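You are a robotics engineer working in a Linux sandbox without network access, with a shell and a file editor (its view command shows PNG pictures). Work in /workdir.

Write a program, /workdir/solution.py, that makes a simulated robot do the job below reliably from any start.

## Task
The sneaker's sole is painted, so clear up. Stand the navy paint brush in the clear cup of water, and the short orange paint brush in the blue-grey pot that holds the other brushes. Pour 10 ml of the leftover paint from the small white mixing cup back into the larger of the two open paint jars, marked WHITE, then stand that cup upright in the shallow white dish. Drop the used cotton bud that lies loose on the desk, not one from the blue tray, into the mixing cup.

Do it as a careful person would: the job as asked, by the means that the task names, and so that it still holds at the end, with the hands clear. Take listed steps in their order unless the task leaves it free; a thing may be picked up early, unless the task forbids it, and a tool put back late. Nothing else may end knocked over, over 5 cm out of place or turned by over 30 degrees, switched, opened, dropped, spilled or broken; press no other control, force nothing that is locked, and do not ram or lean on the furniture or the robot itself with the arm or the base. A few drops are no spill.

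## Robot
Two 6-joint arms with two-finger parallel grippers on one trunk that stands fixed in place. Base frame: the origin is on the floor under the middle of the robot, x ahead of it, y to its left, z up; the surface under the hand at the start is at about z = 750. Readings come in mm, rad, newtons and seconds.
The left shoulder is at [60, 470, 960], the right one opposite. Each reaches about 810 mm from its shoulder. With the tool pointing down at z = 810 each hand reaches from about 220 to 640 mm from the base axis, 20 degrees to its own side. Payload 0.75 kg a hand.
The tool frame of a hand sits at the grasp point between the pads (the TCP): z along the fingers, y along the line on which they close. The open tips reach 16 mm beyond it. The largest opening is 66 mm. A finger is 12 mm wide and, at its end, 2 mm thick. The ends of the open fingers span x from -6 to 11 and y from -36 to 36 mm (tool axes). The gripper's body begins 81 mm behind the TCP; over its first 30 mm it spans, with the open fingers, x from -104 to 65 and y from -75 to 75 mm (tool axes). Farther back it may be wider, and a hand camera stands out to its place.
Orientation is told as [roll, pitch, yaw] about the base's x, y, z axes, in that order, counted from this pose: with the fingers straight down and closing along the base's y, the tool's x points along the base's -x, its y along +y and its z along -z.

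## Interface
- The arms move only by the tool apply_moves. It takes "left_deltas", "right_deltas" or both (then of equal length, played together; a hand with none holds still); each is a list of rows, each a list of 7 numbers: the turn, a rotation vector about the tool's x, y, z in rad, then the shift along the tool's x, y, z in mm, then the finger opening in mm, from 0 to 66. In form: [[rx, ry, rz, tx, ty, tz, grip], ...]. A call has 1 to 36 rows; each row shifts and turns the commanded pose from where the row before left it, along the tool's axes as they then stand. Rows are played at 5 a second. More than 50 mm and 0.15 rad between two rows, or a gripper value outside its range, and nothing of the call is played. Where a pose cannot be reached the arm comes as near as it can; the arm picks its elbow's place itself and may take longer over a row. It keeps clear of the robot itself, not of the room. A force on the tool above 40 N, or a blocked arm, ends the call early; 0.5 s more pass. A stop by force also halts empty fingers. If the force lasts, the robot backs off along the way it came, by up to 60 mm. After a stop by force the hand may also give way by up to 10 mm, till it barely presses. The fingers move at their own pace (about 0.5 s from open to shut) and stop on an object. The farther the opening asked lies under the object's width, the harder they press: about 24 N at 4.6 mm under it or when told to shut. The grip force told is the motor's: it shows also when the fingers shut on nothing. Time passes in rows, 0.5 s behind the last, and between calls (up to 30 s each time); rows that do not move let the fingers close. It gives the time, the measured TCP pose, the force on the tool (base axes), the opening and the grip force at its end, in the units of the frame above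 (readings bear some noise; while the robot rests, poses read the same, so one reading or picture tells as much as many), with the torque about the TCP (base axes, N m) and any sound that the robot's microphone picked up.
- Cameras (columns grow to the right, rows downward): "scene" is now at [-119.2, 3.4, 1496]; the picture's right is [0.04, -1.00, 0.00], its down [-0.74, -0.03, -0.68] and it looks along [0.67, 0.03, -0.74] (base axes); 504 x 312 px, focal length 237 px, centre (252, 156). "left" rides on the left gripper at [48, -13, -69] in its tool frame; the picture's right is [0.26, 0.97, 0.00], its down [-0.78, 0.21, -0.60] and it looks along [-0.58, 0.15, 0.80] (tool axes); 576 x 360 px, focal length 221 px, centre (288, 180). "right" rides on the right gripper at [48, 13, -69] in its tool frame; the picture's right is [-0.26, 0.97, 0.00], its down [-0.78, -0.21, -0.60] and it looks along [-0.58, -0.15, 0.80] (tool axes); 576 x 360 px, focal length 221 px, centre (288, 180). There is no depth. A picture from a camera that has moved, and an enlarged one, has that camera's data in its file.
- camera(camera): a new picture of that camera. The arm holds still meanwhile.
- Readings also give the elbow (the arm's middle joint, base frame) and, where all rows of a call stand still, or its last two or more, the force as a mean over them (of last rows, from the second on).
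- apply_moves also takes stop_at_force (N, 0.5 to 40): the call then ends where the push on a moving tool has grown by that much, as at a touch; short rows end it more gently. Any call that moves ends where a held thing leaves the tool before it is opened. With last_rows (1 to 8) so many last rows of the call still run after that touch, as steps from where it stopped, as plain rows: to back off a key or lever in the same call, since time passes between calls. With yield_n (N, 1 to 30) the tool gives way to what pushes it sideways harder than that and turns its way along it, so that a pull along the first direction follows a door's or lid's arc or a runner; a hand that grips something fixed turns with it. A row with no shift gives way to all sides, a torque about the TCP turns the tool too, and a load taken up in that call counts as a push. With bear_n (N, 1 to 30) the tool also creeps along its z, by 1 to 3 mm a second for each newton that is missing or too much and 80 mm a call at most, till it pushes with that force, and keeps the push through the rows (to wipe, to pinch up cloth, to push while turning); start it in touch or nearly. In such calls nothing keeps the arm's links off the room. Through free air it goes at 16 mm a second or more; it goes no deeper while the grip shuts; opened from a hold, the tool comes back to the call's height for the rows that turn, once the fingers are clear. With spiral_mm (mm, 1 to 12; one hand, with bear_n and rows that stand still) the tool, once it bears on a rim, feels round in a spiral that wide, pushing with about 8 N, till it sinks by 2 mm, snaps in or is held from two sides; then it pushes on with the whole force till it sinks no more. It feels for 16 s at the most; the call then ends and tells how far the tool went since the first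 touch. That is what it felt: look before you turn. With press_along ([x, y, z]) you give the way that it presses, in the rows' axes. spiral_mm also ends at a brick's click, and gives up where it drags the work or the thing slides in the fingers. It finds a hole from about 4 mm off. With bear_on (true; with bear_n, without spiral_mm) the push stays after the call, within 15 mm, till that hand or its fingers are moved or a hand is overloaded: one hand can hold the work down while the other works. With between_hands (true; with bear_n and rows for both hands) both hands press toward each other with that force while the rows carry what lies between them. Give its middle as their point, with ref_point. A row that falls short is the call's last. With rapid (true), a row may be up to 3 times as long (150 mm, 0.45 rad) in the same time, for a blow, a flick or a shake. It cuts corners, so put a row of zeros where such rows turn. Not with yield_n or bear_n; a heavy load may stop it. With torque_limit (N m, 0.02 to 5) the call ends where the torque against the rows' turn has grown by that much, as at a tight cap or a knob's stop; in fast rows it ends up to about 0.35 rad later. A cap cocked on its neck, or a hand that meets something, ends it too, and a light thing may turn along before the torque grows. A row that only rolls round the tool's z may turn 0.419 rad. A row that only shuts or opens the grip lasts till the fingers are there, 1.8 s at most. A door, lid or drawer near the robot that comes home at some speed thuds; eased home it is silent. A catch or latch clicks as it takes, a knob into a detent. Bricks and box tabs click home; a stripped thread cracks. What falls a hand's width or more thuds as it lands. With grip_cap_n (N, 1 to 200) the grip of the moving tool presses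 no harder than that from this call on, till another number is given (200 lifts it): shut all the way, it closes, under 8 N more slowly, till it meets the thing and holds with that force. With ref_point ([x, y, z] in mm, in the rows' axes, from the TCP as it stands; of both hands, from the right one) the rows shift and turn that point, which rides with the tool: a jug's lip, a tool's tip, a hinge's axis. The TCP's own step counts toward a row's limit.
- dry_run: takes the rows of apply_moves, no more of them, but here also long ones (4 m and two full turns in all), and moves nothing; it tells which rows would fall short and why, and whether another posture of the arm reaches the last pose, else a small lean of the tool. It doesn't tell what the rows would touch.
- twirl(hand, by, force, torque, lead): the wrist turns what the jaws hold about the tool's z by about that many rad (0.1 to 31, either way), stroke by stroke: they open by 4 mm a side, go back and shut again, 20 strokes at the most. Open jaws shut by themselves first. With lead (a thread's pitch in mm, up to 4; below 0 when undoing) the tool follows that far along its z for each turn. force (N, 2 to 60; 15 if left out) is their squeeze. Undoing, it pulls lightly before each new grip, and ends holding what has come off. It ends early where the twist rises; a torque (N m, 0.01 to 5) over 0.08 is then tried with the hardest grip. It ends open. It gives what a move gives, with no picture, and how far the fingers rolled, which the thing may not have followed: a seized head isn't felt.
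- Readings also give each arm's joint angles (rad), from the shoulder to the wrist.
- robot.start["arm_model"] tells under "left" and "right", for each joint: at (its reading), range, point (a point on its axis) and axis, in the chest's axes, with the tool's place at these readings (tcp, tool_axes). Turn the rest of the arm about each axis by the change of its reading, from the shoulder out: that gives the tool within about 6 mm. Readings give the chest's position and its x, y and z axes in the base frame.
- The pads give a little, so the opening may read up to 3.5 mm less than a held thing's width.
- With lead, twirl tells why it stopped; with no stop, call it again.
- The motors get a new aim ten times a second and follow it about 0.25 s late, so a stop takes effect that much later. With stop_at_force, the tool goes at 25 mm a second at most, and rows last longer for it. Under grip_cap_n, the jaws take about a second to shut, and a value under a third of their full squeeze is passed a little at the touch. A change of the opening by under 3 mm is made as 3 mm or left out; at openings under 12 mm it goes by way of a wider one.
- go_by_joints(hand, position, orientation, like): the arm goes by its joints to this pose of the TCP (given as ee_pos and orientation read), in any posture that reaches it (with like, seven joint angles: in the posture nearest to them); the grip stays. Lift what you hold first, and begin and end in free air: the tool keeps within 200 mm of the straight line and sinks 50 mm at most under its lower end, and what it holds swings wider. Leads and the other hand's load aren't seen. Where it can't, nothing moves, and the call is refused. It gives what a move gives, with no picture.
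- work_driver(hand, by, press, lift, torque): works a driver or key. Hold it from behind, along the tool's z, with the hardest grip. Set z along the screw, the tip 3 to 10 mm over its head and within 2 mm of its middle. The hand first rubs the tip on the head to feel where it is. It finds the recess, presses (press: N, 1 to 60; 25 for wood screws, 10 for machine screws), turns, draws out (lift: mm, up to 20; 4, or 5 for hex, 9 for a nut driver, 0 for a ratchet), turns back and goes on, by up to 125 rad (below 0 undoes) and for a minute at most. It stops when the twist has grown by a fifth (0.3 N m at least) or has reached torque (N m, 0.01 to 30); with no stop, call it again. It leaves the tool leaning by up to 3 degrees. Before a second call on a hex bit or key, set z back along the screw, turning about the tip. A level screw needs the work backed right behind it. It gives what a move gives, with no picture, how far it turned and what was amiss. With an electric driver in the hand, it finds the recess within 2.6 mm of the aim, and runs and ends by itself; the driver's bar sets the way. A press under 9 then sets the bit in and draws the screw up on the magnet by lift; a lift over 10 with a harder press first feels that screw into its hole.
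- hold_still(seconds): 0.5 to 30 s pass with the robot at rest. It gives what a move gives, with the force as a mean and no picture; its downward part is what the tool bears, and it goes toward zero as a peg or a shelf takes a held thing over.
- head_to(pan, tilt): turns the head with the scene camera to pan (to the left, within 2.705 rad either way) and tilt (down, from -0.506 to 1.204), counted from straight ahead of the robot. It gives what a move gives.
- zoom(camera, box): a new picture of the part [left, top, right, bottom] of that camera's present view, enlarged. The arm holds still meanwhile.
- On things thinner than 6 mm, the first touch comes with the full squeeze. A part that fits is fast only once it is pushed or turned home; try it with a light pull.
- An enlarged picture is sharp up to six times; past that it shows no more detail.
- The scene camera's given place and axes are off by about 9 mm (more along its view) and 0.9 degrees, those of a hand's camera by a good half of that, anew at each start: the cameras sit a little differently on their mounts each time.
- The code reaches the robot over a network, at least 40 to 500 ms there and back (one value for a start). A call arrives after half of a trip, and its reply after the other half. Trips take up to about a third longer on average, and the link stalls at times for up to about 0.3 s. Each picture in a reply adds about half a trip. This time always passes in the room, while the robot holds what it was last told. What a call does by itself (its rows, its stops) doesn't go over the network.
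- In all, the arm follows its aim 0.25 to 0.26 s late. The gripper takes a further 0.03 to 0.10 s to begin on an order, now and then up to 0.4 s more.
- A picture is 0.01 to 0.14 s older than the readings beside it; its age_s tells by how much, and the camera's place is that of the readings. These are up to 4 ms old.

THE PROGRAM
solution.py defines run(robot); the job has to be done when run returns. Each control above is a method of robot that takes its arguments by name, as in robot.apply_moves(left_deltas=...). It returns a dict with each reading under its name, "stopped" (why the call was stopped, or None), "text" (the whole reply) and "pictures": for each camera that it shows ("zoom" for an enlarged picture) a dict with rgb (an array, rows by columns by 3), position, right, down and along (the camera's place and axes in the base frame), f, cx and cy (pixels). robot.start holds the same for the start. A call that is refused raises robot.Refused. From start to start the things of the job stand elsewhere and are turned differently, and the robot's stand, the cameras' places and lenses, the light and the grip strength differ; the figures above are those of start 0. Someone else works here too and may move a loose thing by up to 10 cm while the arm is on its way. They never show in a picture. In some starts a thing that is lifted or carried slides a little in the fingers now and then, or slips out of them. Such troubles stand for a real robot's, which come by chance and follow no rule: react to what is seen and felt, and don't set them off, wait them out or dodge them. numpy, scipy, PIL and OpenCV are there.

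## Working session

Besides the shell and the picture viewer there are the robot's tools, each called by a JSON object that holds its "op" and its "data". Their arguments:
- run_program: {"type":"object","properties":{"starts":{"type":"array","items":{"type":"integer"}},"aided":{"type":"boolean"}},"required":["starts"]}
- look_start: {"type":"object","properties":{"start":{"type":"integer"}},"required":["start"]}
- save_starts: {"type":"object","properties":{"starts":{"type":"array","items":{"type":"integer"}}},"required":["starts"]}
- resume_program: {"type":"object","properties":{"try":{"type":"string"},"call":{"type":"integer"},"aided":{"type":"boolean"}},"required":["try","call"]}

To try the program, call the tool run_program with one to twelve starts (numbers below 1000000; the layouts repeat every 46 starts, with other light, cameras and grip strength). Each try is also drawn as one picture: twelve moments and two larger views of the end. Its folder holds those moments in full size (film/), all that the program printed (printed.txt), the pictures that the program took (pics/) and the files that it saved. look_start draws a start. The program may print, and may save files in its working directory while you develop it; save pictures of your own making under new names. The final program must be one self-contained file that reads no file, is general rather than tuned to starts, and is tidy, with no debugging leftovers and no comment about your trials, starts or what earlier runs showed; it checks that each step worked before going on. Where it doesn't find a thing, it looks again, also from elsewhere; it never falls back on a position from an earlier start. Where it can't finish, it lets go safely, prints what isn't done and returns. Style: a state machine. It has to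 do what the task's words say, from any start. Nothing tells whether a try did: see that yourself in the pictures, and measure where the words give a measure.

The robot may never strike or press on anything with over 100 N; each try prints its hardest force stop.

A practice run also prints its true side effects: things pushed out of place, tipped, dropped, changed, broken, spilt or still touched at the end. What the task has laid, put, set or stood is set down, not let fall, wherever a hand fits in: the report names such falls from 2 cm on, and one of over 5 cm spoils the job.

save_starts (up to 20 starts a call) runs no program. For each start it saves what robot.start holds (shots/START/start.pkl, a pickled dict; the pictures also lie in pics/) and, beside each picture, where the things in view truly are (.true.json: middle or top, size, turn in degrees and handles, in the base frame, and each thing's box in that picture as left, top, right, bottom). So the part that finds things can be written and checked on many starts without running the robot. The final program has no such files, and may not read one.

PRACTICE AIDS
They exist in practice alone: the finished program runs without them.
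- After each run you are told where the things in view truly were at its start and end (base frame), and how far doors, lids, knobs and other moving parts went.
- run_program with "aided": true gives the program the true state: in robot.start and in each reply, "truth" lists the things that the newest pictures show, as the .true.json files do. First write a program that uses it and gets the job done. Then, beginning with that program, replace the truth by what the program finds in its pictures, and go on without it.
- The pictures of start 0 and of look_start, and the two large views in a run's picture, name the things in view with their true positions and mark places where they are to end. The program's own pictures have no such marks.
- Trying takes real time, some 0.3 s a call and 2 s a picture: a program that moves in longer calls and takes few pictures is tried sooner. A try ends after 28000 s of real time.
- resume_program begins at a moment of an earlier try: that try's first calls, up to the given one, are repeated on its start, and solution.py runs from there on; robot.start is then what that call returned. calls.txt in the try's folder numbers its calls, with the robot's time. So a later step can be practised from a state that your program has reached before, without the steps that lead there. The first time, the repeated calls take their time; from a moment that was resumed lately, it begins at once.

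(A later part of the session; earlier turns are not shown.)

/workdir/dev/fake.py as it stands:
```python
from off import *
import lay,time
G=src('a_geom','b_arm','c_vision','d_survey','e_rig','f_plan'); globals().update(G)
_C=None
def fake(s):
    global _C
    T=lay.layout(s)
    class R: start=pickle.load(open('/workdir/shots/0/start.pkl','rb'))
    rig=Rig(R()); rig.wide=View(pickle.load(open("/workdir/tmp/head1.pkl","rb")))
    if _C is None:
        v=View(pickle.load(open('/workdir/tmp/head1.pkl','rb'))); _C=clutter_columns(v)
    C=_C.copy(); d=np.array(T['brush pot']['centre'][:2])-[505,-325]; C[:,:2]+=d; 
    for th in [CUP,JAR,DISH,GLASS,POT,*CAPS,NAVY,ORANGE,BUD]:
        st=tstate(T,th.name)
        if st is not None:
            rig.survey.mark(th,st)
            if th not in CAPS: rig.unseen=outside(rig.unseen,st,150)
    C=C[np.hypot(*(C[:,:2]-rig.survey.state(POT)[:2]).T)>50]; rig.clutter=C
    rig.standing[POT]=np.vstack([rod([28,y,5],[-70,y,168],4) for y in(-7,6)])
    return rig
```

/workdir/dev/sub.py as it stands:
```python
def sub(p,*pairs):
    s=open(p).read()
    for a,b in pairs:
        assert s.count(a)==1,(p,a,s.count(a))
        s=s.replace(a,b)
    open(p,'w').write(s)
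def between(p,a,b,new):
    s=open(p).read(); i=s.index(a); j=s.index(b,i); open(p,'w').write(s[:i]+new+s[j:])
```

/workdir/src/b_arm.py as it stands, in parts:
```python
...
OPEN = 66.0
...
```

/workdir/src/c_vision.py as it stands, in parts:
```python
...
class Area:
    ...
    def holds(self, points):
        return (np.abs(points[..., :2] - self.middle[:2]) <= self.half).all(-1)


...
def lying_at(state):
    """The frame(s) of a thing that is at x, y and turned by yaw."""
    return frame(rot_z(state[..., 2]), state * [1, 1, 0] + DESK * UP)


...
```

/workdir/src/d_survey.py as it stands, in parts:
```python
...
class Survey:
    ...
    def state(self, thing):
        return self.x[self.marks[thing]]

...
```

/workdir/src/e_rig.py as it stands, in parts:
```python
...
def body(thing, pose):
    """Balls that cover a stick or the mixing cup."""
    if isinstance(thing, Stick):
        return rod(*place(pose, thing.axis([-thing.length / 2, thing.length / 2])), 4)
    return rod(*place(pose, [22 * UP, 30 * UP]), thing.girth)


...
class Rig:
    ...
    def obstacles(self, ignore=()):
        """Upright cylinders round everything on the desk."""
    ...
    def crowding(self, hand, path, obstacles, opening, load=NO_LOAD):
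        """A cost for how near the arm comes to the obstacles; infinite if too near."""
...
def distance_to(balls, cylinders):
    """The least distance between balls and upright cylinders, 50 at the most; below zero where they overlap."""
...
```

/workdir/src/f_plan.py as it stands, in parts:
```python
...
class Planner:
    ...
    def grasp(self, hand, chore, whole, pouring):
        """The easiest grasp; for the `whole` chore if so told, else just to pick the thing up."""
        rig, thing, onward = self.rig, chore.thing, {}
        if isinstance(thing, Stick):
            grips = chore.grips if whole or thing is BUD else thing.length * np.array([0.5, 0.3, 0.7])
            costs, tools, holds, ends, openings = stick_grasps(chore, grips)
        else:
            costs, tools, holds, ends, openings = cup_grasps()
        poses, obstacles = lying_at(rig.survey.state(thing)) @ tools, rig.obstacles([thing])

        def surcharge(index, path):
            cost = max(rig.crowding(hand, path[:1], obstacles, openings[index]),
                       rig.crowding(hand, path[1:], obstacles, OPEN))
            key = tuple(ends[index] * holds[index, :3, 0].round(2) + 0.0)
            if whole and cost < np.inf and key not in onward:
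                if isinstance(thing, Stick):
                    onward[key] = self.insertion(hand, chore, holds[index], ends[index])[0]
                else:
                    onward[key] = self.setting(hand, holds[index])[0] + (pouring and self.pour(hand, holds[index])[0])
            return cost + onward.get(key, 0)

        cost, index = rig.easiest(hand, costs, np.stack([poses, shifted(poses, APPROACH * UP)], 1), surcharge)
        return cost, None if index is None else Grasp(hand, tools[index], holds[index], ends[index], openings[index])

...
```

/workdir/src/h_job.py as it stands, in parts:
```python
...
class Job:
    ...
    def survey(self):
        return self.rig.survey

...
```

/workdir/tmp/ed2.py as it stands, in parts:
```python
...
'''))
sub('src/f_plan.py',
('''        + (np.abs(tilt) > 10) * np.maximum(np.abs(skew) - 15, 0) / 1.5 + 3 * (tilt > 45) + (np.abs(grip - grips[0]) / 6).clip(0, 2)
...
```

```bash
cd /workdir && ./py tmp/pl.py "[12,13,22]" > tmp/pl_before.txt 2>&1; cat tmp/pl_before.txt
cat > tmp/e1.py <<'EOF'
from sub import sub
sub('src/f_plan.py',
("""        poses, obstacles = lying_at(rig.survey.state(thing)) @ tools, rig.obstacles([thing])

        def surcharge(index, path):
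            cost = max(rig.crowding(hand, path[:1], obstacles, openings[index]),
                       rig.crowding(hand, path[1:], obstacles, OPEN))
""",
"""        lying, obstacles = lying_at(rig.survey.state(thing)), rig.obstacles([thing])
        poses, room = lying @ tools, min(4.0, distance_to(body(thing, lying), obstacles) - 1)

        def surcharge(index, path):
            swept = np.vstack([body(thing, pose) for pose in between(lying, poses[index] @ holds[index], (0.5, 1))])
            cost = max(rig.crowding(hand, path[:1], obstacles, openings[index]),
                       rig.crowding(hand, path[1:], obstacles, OPEN))
            if isinstance(thing, Stick):   # it must not push anything aside as the fingers turn it
                cost += max(0.0, room - distance_to(swept, obstacles))
"""))
EOF
./py tmp/e1.py; ./py tmp/pl.py "[12,13,22]"
```

```text
12 | r 1.7 t30 b0 s0 az-165 | r 6.2 t20 b0 s15 | l 0.1 | r 13.0 t39 b-10 s0  5s
13 | r 2.4 t40 b0 s0 az-150 | r 6.1 t40 b0 s15 | l 0.1 | r 6.5 t40 b0 s10  8s
22 | r 4.7 t10 b0 s15 az-30 | r 4.7 t20 b0 s0 | l 0.0 | l 12.5 t29 b-10 s10  5s
12 | r 1.7 t30 b0 s0 az-165 | r 6.2 t20 b0 s15 | l 0.1 | r 13.0 t39 b-10 s0  4s
13 | r 2.7 t40 b0 s0 az-135 | r 6.1 t40 b0 s15 | l 0.1 | r 6.5 t40 b0 s10  5s
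22 | r 4.7 t10 b0 s15 az-30 | r 4.7 t20 b0 s0 | l 0.0 | l 12.5 t29 b-10 s10  4s
```

```bash
cd /workdir && cat > tmp/e1.py <<'EOF'
from sub import sub
sub('src/f_plan.py',
("""            swept = np.vstack([body(thing, pose) for pose in between(lying, poses[index] @ holds[index], (0.5, 1))])
            cost = max(""","""            cost = max("""),
("""            if isinstance(thing, Stick):   # it must not push anything aside as the fingers turn it
                cost += max(0.0, room - distance_to(swept, obstacles))
""",
"""            if isinstance(thing, Stick):   # it is not to push anything aside as the fingers turn it
                swept = [body(thing, pose) for pose in between(lying, poses[index] @ holds[index], (0.5, 1))]
                cost += max(0.0, room - distance_to(np.vstack(swept), obstacles))
"""))
EOF
./py tmp/e1.py; nproc; (./py tmp/pl.py "range(0,15)" > tmp/p1.txt &  ./py tmp/pl.py "range(15,30)" > tmp/p2.txt; wait); cat tmp/p1.txt tmp/p2.txt
```

```text
2
 0 | r 2.3 t40 b0 s0 az-30 | r 6.1 t10 b0 s15 | l 1.8 | l 8.2 t10 b0 s50  5s
 1 | r 1.9 t40 b0 s0 az-150 | r 3.8 t40 b0 s0 | l 0.1 | r 11.0 t-10 b0 s20  3s
 2 | r 4.4 t20 b0 s15 az165 | r 5.4 t10 b0 s15 | l 0.0 | l 3.4 t40 b0 s10  4s
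 3 | r 3.7 t0 b0 s0 az165 | r 5.2 t-20 b0 s0 | l 0.2 | l 4.1 t40 b0 s10  4s
 4 | r 3.8 t-20 b0 s0 az-150 | r 5.0 t40 b0 s15 | l 3.5 | l 5.5 t45 b0 s0  4s
 5 | r 1.9 t30 b0 s15 az0 | r 6.6 t10 b0 s15 | l 2.8 | l 3.3 t20 b0 s0  6s
 6 | r 1.2 t30 b0 s0 az15 | r 8.5 t0 b0 s0 | l 0.2  3s
 7 | r 5.9 t10 b0 s15 az0 | r 12.9 t-20 b10 s15 | l 0.4 | l 4.0 t20 b0 s0  5s
 8 | r 2.4 t-30 b0 s15 az-45 | RELAY(inf) r 3.8 t-30 b0 s15 lay 1.4 | r 3.9 t45 b0 s15 | l 0.1 | RELAY(18.1) r 1.9 t30 b0 s10 lay 2.0 | l 3.3 t20 b0 s0  9s
 9 | r 6.5 t-10 b0 s15 az-30 | r 4.1 t40 b0 s15 | l 4.6 | r 3.8 t30 b0 s0  6s
10 | r 2.5 t30 b0 s0 az-0 | r 6.1 t10 b0 s15 | l 0.1 | r 4.3 t30 b0 s0  4s
11 | r 3.1 t40 b0 s0 az-75 | r 5.2 t10 b0 s0 | l 0.7 | l 5.9 t45 b0 s10  4s
12 | r 1.7 t30 b0 s0 az-165 | r 6.2 t20 b0 s15 | l 0.1 | r 13.0 t39 b-10 s0  4s
13 | r 2.7 t40 b0 s0 az-135 | r 6.1 t40 b0 s15 | l 0.1 | r 6.5 t40 b0 s10  5s
14 | r 10.4 t20 b-10 s0 az180 | r 7.8 t45 b0 s15 | l 0.0 | l 7.4 t40 b0 s10  5s
15 | r 1.9 t-30 b0 s0 az15 | r 6.8 t10 b0 s15 | l 3.0 | l 5.3 t45 b0 s10  4s
16 | r 6.8 t-10 b0 s0 az-0 | r 4.1 t40 b0 s15 | l 0.1 | l 3.5 t40 b0 s10  7s
17 | r 2.7 t30 b0 s15 az-15 | r 3.9 t40 b0 s15 | l 1.9 | l 9.2 t10 b0 s60  5s
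18 | r 1.6 t-20 b0 s0 az75 | RELAY(inf) l 0.5 t30 b0 s0 lay 2.0 | r 5.2 t20 b0 s15 | l 5.1  3s
19 | r 3.1 t30 b0 s15 az-150 | r 6.1 t10 b0 s15 | l 0.1 | l 10.2 t10 b-10 s10  5s
20 | r 2.3 t40 b0 s0 az-60 | r 8.0 t10 b0 s15 | l 0.1 | l 5.5 t30 b0 s10  4s
21 | r 1.3 t30 b0 s0 az165 | r 4.8 t40 b0 s15 | l 2.0 | l 3.5 t40 b0 s0  4s
22 | r 4.7 t10 b0 s15 az-30 | r 4.7 t20 b0 s0 | l 0.0 | l 12.5 t29 b-10 s10  4s
23 | r 10.0 t0 b0 s15 az-165 | r 8.8 t10 b0 s15 | l 1.4 | r 13.4 t45 b0 s10  4s
24 | r 2.2 t-10 b0 s15 az75 | r 4.6 t20 b0 s15 | l 1.1  3s
25 | l 1.2 t20 b0 s0 az-120 | r 4.7 t20 b0 s15 | l 0.0  2s
26 | r 1.3 t30 b0 s0 az180 | RELAY(inf) r 0.3 t-20 b0 s15 lay 1.3 | r 3.9 t40 b0 s15 | l 1.7 | l 3.8 t20 b0 s0  7s
27 | r 1.3 t30 b0 s0 az180 | r 8.1 t10 b0 s15 | l 0.2 | l 3.1 t30 b0 s0  7s
28 | r 4.9 t10 b0 s15 az-15 | r 4.1 t30 b0 s15 | l 0.1 | l 3.7 t40 b0 s10  6s
29 | r 1.7 t-20 b0 s0 az15 | r 7.6 t0 b0 s15 | l 0.0  3s
```

```bash
cd /workdir && ls; ls runs 2>/dev/null | tail -8; cat tmp/sm.sh; cat dev/j1.py dev/rec.py
```

```text
dev
mk
old
pics
py
runs
shots
solution.py
src
start0
tmp
027_start58
028_start58
029_start58
029_start59
029_start62
029_start64
029_start65
029_start68
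#!/bin/bash
# short summary of runs
for r in "$@"; do d=runs/$r; echo "## $r $(grep -E '^==' $d/dbg.txt | tail -1 | awk '{print $3}') $(grep -E 'level|DOSE' $d/dbg.txt | sed -E 's/ +level (cup|jar) \[ *([0-9.]+) +([0-9.-]+) *\].*/\1:\3/; s/ +DOSE /D/' | tr '\n' ' ') $(grep tilts $d/dbg.txt | tail -1)"; awk '/^==/{s=$2" "$3" call "$5} /!!/{print "  " s substr($0,1,150)} /relay|route/{print "  " $0}' $d/dbg.txt | head -${N:-8}; grep "not done" $d/printed.txt; done


LOG=open('dbg.txt','w')
def dbg(*a): print(*a,file=LOG,flush=True)
TN={'mixing cup':'mixing cup','cup in the dish':'mixing cup','white paint jar':'white paint jar','white dish':'white paint dish','cup of water':'rinsing cup','brush pot':'brush pot','navy brush':'navy paint brush','orange brush':'short orange paint brush','cotton bud':'cotton bud'}
def sn(t): return t.name.split()[-1 if t in(CUP,JAR,DISH,GLASS,POT,BUD) else 0] if t is not CUP_IN_DISH else 'cupd'
def wrap(cls,name,after=None):
    f=getattr(cls,name)
    def g(self,*a,**k):
        R=REC[0]; old=R.tag; R.tag=(old+'/' if old else '')+name+(':'+sn(JOB[0].chores[0].thing) if not old and JOB[0].chores else '')
        if not old and name!='choose': dbg('== %s t=%.0f call %d'%(R.tag,max(e[2].get('clock',0) for e in R.log[-30:]),len(R.log)),*[getattr(x,'name',x) for x in a])
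        try:
            o=f(self,*a,**k)
            if after: after(self,o,*a,**k)
            return o
        except Exception as e:
            if not old: dbg('   !!',repr(e)[:300])
            raise
        finally: R.tag=old
    g.__name__=name; setattr(cls,name,g)
REC=[None]; JOB=[None]
def note(**k): REC[0].log[-1][2].setdefault('note',{}).update(k)
def snapshot(rig): S=rig.survey; return dict(marks={t.name:S.state(t).copy() for t in S.marks},held={h:(t.name,H) for h,(t,H) in rig.held.items()},tools={h:rig.tool(h) for h in SIDE},mounts={h:S.mount(h) for h in SIDE},widths={h:a.width for h,a in rig.arms.items()},standing={v.name:b for v,b in rig.standing.items()})
_abs=Survey.absorb
def absorb(S,shot,V,things,reach=4.,target=None):
    p0=S.camera(shot)[0]; s0=S.state(target).copy() if target else None; seen=_abs(S,shot,V,things,reach,target); rig=JOB[0].rig
    if 'look' in REC[0].tag.split('/')[-1:] and shot.hand!='head':
        P=[e for e in REC[0].log if e[2].get('pictures')][-len(V):]
        for e,v in zip(P,V): e[2]['note']=dict(snapshot(rig),pose=v.pose,clear=np.packbits(v.clear))
        dbg('   look',shot.hand[0],'%.0fmm'%gap(p0,V[0].pose)[0],' '.join('%s%s %.2f/%.1f'%('*'*(t is target),sn(t),s.quality,s.shown) for t,s in seen.items() if t is target or s.shown>.3 and not s.clear),'+%d'%sum(s.clear for t,s in seen.items() if t is not target),(S.state(target)-s0)[:2].round(1) if target else '')
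    return seen
Survey.absorb=absorb
def a_head(rig,o,*a,**k): note(**snapshot(rig),pose=o[1].pose,mosaic=dict(rgb=o[1].rgb,f=o[1].f,centre=o[1].centre),clear=np.packbits(o[1].clear))
def a_pic(rig,o,hand): note(**snapshot(rig),pose=rig.tool(hand)@rig.survey.mount(hand))
def a_over(job,o):
    S=job.survey; T=REC[0].truth
    dbg('   '+' '.join('%s %s'%(sn(t),(S.state(t)[:2]-(T[TN[t.name]]['centre'][:2] if T.get(TN.get(t.name)) else 0)).round().astype(int) if t in S.marks else 'MISSING') for t in job.on_desk if t not in CAPS or t not in S.marks))
_fit=fit_hold
def fit_hold(views,thing,hold):
    c,h=_fit(views,thing,hold); D=h@np.linalg.inv(hold); a=JOB[0].rig.arms[JOB[0].grasp.hand]; dbg('   hold%d %.2f'%(len(views),c),(rotvec(D[:3,:3])/DEG).round(1),D[:3,3].round(1),'width',a.width,'tilt %.1f'%(np.arccos((JOB[0].rig.tool(a.hand)@h)[2,2])/DEG) if thing is CUP else '',*([('true',(place(np.linalg.inv(JOB[0].rig.tool(a.hand)),REC[0].truth[TN[thing.name]]['centre'])-place(hold,[0,0,22.6 if thing is CUP else thing.level])).round().tolist())] if REC[0].truth else [])); return c,h
_ls=leaning_sticks
def leaning_sticks(*a):
    F=_ls(*a); dbg('   sticks',' '.join('%.2f%s'%(c,b[-1,:3].round()) for c,b in F)); return F
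_ph=paint_height
def paint_height(V,ves):
    o=_ph(V,ves); dbg('   level',sn(ves),'[ 0 %.1f ]'%o); return o
_fb=find_bud
def find_bud(v,a):
    F=_fb(v,a); dbg('   buds',' '.join('%.2f%s'%(c,s[:2].round()) for c,s in F)); return F
_vol=Round.volume
def vol(s,a,b): o=_vol(s,a,b); dbg('   DOSE %.1f'%o); return o
Round.volume=vol
_rt=Rig.route
def route(s,*a):
    t=time.process_time(); o=_rt(s,*a); t=time.process_time()-t
    if t>2: dbg('   route %.1fs'%t,len(o))
    return o
Rig.route=route
def a_watch(job,v,ves,th): s=trace(v,ves,lying_at(job.survey.state(ves)),5.); dbg('   watch %.2f/%.1f/%.1f'%(s.quality,s.shown,s.shift))
def a_choose(job,o):
    g=job.grasp
    if getattr(o,'__name__','')=='pick': dbg('   grasp',g.hand,'relay' if job.relaying else '','tilt %.0f bank %.0f skew %.0f'%(-np.degrees(np.arcsin(g.tool[2,0])),np.degrees(np.arcsin(g.tool[2,1])),np.degrees(np.arctan((g.opening-AJAR)/10))),g.end)
def toez(arm): return min(place(JOB[0].rig.tool(arm.hand),[[x,y*(arm.width/2+2),16] for x in(-5.5,8.3) for y in(-1,1)])[:,2])-DESK
def a_shut(arm,o,opening=0,**k):
    if opening==0 and k.get('grip_cap_n')!=6: dbg('   shut: width',arm.width,'force',arm.force,'toe z %.1f'%(min(place(JOB[0].rig.tool(arm.hand),[[x,y,16] for x in(-5.5,8.3) for y in(-2,2)])[:,2])-DESK))
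for n in 'wake look_over calibrate search inspect_pot choose pick insert verify_stick verify_cup examine stop pour stand_cup lay_down recover give_up watch'.split(): wrap(Job,n,{'look_over':a_over,'choose':a_choose,'watch':a_watch,'pour':lambda j,o:dbg('   tilts',np.array(j.tilts)/DEG)}.get(n))
wrap(Rig,'look'); wrap(Rig,'head_view',a_head); wrap(Rig,'picture',a_pic); wrap(Arm,'set_grip',a_shut); wrap(Arm,'touch_down',lambda arm,o:dbg('   touch %.1f'%toez(arm)))
_t=Rec._t
def t2(s,o):
    job=JOB[0]
    for t in o.get('truth') or []:
        old=s.truth.get(t['name']); held=[TN[x.name] for x,_ in job.rig.held.values()] if job else []
        if old and t['name'] not in held and t['name'] in TN.values() and np.linalg.norm(np.subtract(old['centre'],t['centre']))>8 and 'clock' in o or old and 'clock' not in o and t['name'] not in held and t['name'] in TN.values() and np.linalg.norm(np.subtract(old['centre'],t['centre']))>8:
            dbg('   MOVED',len(s.log),t['name'],old['centre'],t['centre'],'t',o.get('clock'))
    _t(s,o)
Rec._t=t2
def run(robot):
    r=REC[0]=Rec(robot); job=JOB[0]=Job(r)
    try: job.run()
    finally: r.save()
import pickle, time
class Rec:
    def __init__(s,robot):
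        s._r=robot; s.start=robot.start; s.Refused=robot.Refused; s.log=[('start',{},robot.start)]; s.tag=''; s.truth={}
        s._t(robot.start)
    def _t(s,o):
        for t in o.get('truth') or []: s.truth[t['name']]=t
    def __getattr__(s,name):
        def f(**k):
            o=getattr(s._r,name)(**k); o['tag']=s.tag; s.log.append((name,k,o)); s._t(o)
            return o
        return f
    def save(s): pickle.dump(s.log,open('log.pkl','wb'))
np.set_printoptions(precision=2,suppress=True,linewidth=200)
```

```bash
cd /workdir && ./mk dev/rec.py dev/j1.py && wc -l solution.py
```

```text
2275 solution.py
```

{"op": "run_program", "data": {"starts": [59,46,63,69], "aided": true}}

```text
start 59: the program ran to its end; ended at 480 s after 319 calls; force stops 0; side effects: none; picture: runs/030_start59/film.png
truly, at the start (base frame, mm): navy paint brush middle [357.0, -349.0, 753.0], turned -59.0 degrees; rinsing cup middle [479.0, -150.0, 793.0], turned -145.0 degrees; short orange paint brush middle [260.0, -174.0, 753.0], turned -95.0 degrees; brush pot middle [505.0, -325.0, 800.0], turned 180.0 degrees; mixing cup middle [264.0, -35.0, 773.0], turned 91.0 degrees; white paint jar middle [368.0, 114.0, 771.0], turned 13.0 degrees; white paint dish middle [290.0, 115.0, 764.0], turned -97.0 degrees; cotton bud middle [490.0, -81.0, 752.0], turned -11.0 degrees; yellow jar cap middle [484.0, 246.0, 789.0], turned -90.0 degrees; folded cleaning cloth middle [555.0, 110.0, 753.0], its own corners [[617.0, 180.0, 751.0], [610.0, 181.0, 753.0], [611.0, 177.0, 754.0], [615.0, 173.0, 756.0]], 27% lying open; yellow paint jar middle [484.0, 246.0, 771.0], turned -90.0 degrees; wax dauber middle [492.0, -242.0, 785.0], turned -180.0 degrees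; red jar cap middle [547.0, 266.0, 789.0], turned -90.0 degrees; yellow paint brush middle [484.0, -319.0, 837.0], turned -178.0 degrees; black jar cap middle [486.0, 322.0, 789.0], turned -90.0 degrees; red paint jar middle [547.0, 266.0, 771.0], turned -90.0 degrees
truly, at the end (base frame, mm): navy paint brush middle [452.0, -167.0, 842.0], turned 29.0 degrees; rinsing cup middle [479.0, -150.0, 793.0], turned -145.0 degrees; short orange paint brush middle [522.0, -323.0, 822.0], turned 62.0 degrees; brush pot middle [505.0, -325.0, 800.0], turned 180.0 degrees; mixing cup middle [286.0, 201.0, 780.0], turned 79.0 degrees; white paint jar middle [368.0, 114.0, 771.0], turned 13.0 degrees; white paint dish middle [287.0, 199.0, 764.0], turned -98.0 degrees; cotton bud middle [290.0, 216.0, 796.0], turned -101.0 degrees; red paint brush middle [484.0, -331.0, 837.0], turned 178.0 degrees; black jar cap middle [486.0, 322.0, 789.0], turned -90.0 degrees; sponge middle [520.0, 530.0, 766.0]; small spray bottle middle [530.0, 670.0, 862.0], turned -150.0 degrees; black paint jar middle [486.0, 322.0, 771.0], turned -90.0 degrees; yellow jar cap middle [484.0, 246.0, 789.0], turned -90.0 degrees; wax dauber middle [492.0, -242.0, 785.0], turned -180.0 degrees; yellow paint jar middle [484.0, 246.0, 771.0], turned -90.0 degrees
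truly, parts that move: middle desk drawer slides from 0 (shut) to 220 (open) mm: 0 at the start, 0 to 0 on the way, 0 at the end; kitchen scale tare button slides from 0 (shut) to 2 (open) mm: -0 at the start, -0 to -0 on the way, -0 at the end; right desk drawer slides from 0 (shut) to 220 (open) mm: 0 at the start, 0 to 0 on the way, 0 at the end; small spray bottle trigger turns from 0 (shut) to 20 (open) degrees: -0 at the start, -0 to -0 on the way, -0 at the end
by its level the jar has got 9.6 ml

start 46: the program ran to its end; ended at 604 s after 310 calls; force stops 0; side effects: none; picture: runs/030_start46/film.png
truly, at the start (base frame, mm): navy paint brush middle [391.0, -273.0, 753.0], turned 78.0 degrees; rinsing cup middle [490.0, -2.0, 793.0], turned -123.0 degrees; short orange paint brush middle [296.0, 21.0, 753.0], turned 166.0 degrees; brush pot middle [505.0, -225.0, 800.0], turned 180.0 degrees; mixing cup middle [343.0, 189.0, 773.0], turned 171.0 degrees; white paint jar middle [439.0, 181.0, 771.0], turned 26.0 degrees; white paint dish middle [314.0, 403.0, 764.0], turned 55.0 degrees; cotton bud middle [514.0, 84.0, 752.0], turned -163.0 degrees; yellow paint brush middle [484.0, -219.0, 837.0], turned -178.0 degrees; wax dauber middle [492.0, -142.0, 785.0], turned 180.0 degrees; yellow jar cap middle [484.0, 346.0, 789.0], turned -90.0 degrees
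truly, at the end (base frame, mm): navy paint brush middle [480.0, -32.0, 844.0], turned 71.0 degrees; rinsing cup middle [490.0, -2.0, 793.0], turned -123.0 degrees; short orange paint brush middle [522.0, -224.0, 822.0], turned 57.0 degrees; brush pot middle [505.0, -225.0, 800.0], turned 180.0 degrees; mixing cup middle [315.0, 405.0, 780.0], turned -36.0 degrees; white paint jar middle [439.0, 181.0, 771.0], turned 26.0 degrees; white paint dish middle [314.0, 403.0, 764.0], turned 55.0 degrees; cotton bud middle [315.0, 388.0, 797.0], turned 90.0 degrees; black jar cap middle [486.0, 422.0, 789.0], turned -90.0 degrees; yellow jar cap middle [484.0, 346.0, 789.0], turned -90.0 degrees; black paint jar middle [486.0, 422.0, 771.0], turned -90.0 degrees; yellow paint jar middle [484.0, 346.0, 771.0], turned -90.0 degrees; red jar cap middle [547.0, 366.0, 789.0], turned -90.0 degrees; kitchen scale tare button middle [504.0, -605.0, 769.0], slid to -0.0 (shut 0.0, open 2.0); red paint jar middle [547.0, 366.0, 771.0], turned -90.0 degrees; sponge middle [520.0, 630.0, 766.0]
truly, parts that move: kitchen scale tare button slides from 0 (shut) to 2 (open) mm: -0 at the start, -0 to -0 on the way, -0 at the end; middle desk drawer slides from 0 (shut) to 220 (open) mm: 0 at the start, 0 to 0 on the way, 0 at the end
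by its level the jar has got 9.8 ml

start 63: the program ran to its end; ended at 452 s after 300 calls; force stops 0; side effects: none; picture: runs/030_start63/film.png
truly, at the start (base frame, mm): navy paint brush middle [258.0, -220.0, 753.0], turned 93.0 degrees; rinsing cup middle [497.0, 6.0, 793.0], turned -78.0 degrees; short orange paint brush middle [369.0, -42.0, 753.0], turned -156.0 degrees; brush pot middle [505.0, -225.0, 800.0], turned 180.0 degrees; mixing cup middle [371.0, 89.0, 773.0], turned -83.0 degrees; white paint jar middle [445.0, 173.0, 771.0], turned 53.0 degrees; white paint dish middle [373.0, 328.0, 764.0], turned 97.0 degrees; cotton bud middle [499.0, 78.0, 752.0], turned 10.0 degrees; red paint brush middle [485.0, -232.0, 838.0], turned 179.0 degrees; yellow paint brush middle [484.0, -219.0, 837.0], turned -178.0 degrees; wax dauber middle [492.0, -142.0, 785.0], turned -180.0 degrees; yellow jar cap middle [484.0, 346.0, 789.0], turned -90.0 degrees; yellow paint jar middle [484.0, 346.0, 771.0], turned -90.0 degrees; folded cleaning cloth middle [555.0, 210.0, 753.0], its own corners [[617.0, 280.0, 751.0], [610.0, 281.0, 753.0], [611.0, 277.0, 754.0], [615.0, 273.0, 756.0]], 27% lying open; red jar cap middle [547.0, 366.0, 789.0], turned -90.0 degrees; black jar cap middle [486.0, 422.0, 789.0], turned -90.0 degrees
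truly, at the end (base frame, mm): navy paint brush middle [514.0, -26.0, 844.0], turned 120.0 degrees; rinsing cup middle [499.0, 2.0, 793.0], turned -76.0 degrees; short orange paint brush middle [520.0, -229.0, 821.0], turned 38.0 degrees; brush pot middle [505.0, -225.0, 800.0], turned 180.0 degrees; mixing cup middle [373.0, 329.0, 780.0], turned -173.0 degrees; white paint jar middle [445.0, 173.0, 771.0], turned 53.0 degrees; white paint dish middle [373.0, 328.0, 764.0], turned 97.0 degrees; cotton bud middle [373.0, 313.0, 797.0], turned 102.0 degrees; black jar cap middle [486.0, 422.0, 789.0], turned -90.0 degrees; yellow jar cap middle [484.0, 346.0, 789.0], turned -90.0 degrees; black paint jar middle [486.0, 422.0, 771.0], turned -90.0 degrees; yellow paint jar middle [484.0, 346.0, 771.0], turned -90.0 degrees; kitchen scale tare button middle [504.0, -605.0, 769.0], slid to -0.0 (shut 0.0, open 2.0); red jar cap middle [547.0, 366.0, 789.0], turned -90.0 degrees; red paint jar middle [547.0, 366.0, 771.0], turned -90.0 degrees; sponge middle [520.0, 630.0, 766.0]
truly, parts that move: kitchen scale tare button slides from 0 (shut) to 2 (open) mm: -0 at the start, -0 to -0 on the way, -0 at the end
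by its level the jar has got 10.0 ml

start 69: the program ran to its end; ended at 630 s after 354 calls; force stops 0; side effects: none; picture: runs/030_start69/film.png
truly, at the start (base frame, mm): navy paint brush middle [246.0, -268.0, 753.0], turned -64.0 degrees; rinsing cup middle [444.0, -60.0, 793.0], turned 43.0 degrees; short orange paint brush middle [265.0, -115.0, 753.0], turned -18.0 degrees; brush pot middle [455.0, -275.0, 800.0], turned 180.0 degrees; mixing cup middle [314.0, 67.0, 773.0], turned -79.0 degrees; white paint jar middle [396.0, 52.0, 771.0], turned -38.0 degrees; white paint dish middle [299.0, 273.0, 764.0], turned 65.0 degrees; cotton bud middle [543.0, -32.0, 752.0], turned -94.0 degrees; wax dauber middle [442.0, -192.0, 785.0], turned 180.0 degrees; yellow jar cap middle [434.0, 296.0, 789.0], turned -90.0 degrees; folded cleaning cloth middle [505.0, 160.0, 753.0], its own corners [[567.0, 230.0, 751.0], [560.0, 230.0, 753.0], [561.0, 226.0, 754.0], [565.0, 223.0, 756.0]], 27% lying open; yellow paint jar middle [434.0, 296.0, 771.0], turned -90.0 degrees; open wax tin middle [540.0, -245.0, 760.0], turned 180.0 degrees; red jar cap middle [497.0, 316.0, 789.0], turned -90.0 degrees; black jar cap middle [436.0, 372.0, 789.0], turned -90.0 degrees; red paint jar middle [497.0, 316.0, 771.0], turned -90.0 degrees
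truly, at the end (base frame, mm): rinsing cup middle [444.0, -60.0, 793.0], turned 43.0 degrees; short orange paint brush middle [471.0, -277.0, 821.0], turned 46.0 degrees; brush pot middle [455.0, -275.0, 800.0], turned 180.0 degrees; mixing cup middle [299.0, 272.0, 780.0], turned 162.0 degrees; white paint jar middle [396.0, 52.0, 771.0], turned -38.0 degrees; white paint dish middle [299.0, 273.0, 764.0], turned 65.0 degrees; cotton bud middle [298.0, 263.0, 792.0], turned -97.0 degrees; black jar cap middle [436.0, 372.0, 789.0], turned -90.0 degrees; red paint brush middle [434.0, -281.0, 837.0], turned 178.0 degrees; yellow paint brush middle [434.0, -269.0, 837.0], turned -178.0 degrees; black paint jar middle [436.0, 372.0, 771.0], turned -90.0 degrees; yellow jar cap middle [434.0, 296.0, 789.0], turned -90.0 degrees; sponge middle [470.0, 580.0, 766.0]; yellow paint jar middle [434.0, 296.0, 771.0], turned -90.0 degrees; red jar cap middle [497.0, 316.0, 789.0], turned -90.0 degrees; kitchen scale tare button middle [454.0, -655.0, 769.0], slid to -0.0 (shut 0.0, open 2.0)
truly, parts that move: kitchen scale tare button slides from 0 (shut) to 2 (open) mm: -0 at the start, -0 to -0 on the way, -0 at the end; small spray bottle trigger turns from 0 (shut) to 20 (open) degrees: -0 at the start, -0 to -0 on the way, -0 at the end
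by its level the jar has got 9.8 ml
```

```bash
cd /workdir && bash tmp/sm.sh 030_start59 030_start46 030_start63 030_start69; grep -n -E "navy|sticks" runs/030_start69/dbg.txt | head -40; ./py tmp/sheet.py 030_start59 030_start63 030_start69
```

```text
## 030_start59 t=474 cup:21.1 jar:29.0 jar:37.7 D9.6     tilts [74.82]
## 030_start46 t=594 cup:21.6 jar:29.0 jar:37.9 D9.8     tilts [73.27]
## 030_start63 t=447 cup:21.5 jar:29.1 jar:38.2 D10.0     tilts [73.58]
## 030_start69 t=619 cup:21.7 jar:28.6 jar:36.9 D9.3 jar:36.8 D9.2 jar:37.4 D9.8     tilts [72.96 74.86 77.04]
1:== wake:navy t=0 call 1
2:== look_over:navy t=5 call 5
3:   pot [ -5 -10] water [ -5 -10] navy [ -4 -12] orange [ -4 -11] cup [ -4 -10] jar [ -5 -10] dish [ -7 -11]
4:== calibrate:navy t=5 call 11 left
5:== look_over:navy t=36 call 23
6:   pot [-4 -5] water [-2 -5] navy [-3 -4] orange [-2 -4] cup [-1 -4] jar [-1 -5] dish [ 0 -4]
7:== calibrate:navy t=44 call 31 right
8:== look_over:navy t=68 call 43
9:   pot [ 0 -2] water [ 1 -3] navy [ 0 -2] orange [ 0 -2] cup [ 1 -2] jar [ 1 -2] dish [ 1 -2]
10:== examine:navy t=74 call 51 white dish
14:== examine:navy t=95 call 63 white paint jar
18:== examine:navy t=114 call 75 mixing cup
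23:== examine:navy t=133 call 87 cup of water
27:== inspect_pot:navy t=159 call 101
29:   sticks 0.79[-72.   3. 169.] 0.74[-72.  -7. 169.] 0.63[-61.  -2. 184.]
30:== search:navy t=166 call 105 cotton bud
35:== pick:navy t=174 call 109
36:   look r 2mm *navy 1.00/0.8 +0 [ 1.4 -0. ]
38:   MOVED 123 navy paint brush [246.0, -268.0, 753.0] [254.0, -263.0, 753.0] t 199.7
41:== insert:navy t=205 call 127
46:   MOVED 134 navy paint brush [423.0, -65.0, 855.0] [412.0, -67.0, 844.0] t 218.9
47:== verify_stick:navy t=223 call 136
49:   sticks 0.82[-86. -18. 174.] 0.15[-76.  31. 179.] 0.13[-76. -42. 174.]
67:   sticks 0.72[ 42.  28. 137.] 0.53[ 40.  26. 146.] 0.36[ 49.  15. 134.]
138:   sticks 0.55[ -4. -34.  65.] 0.50[ -5. -34.  69.] 0.29[33. -7. 65.]
```

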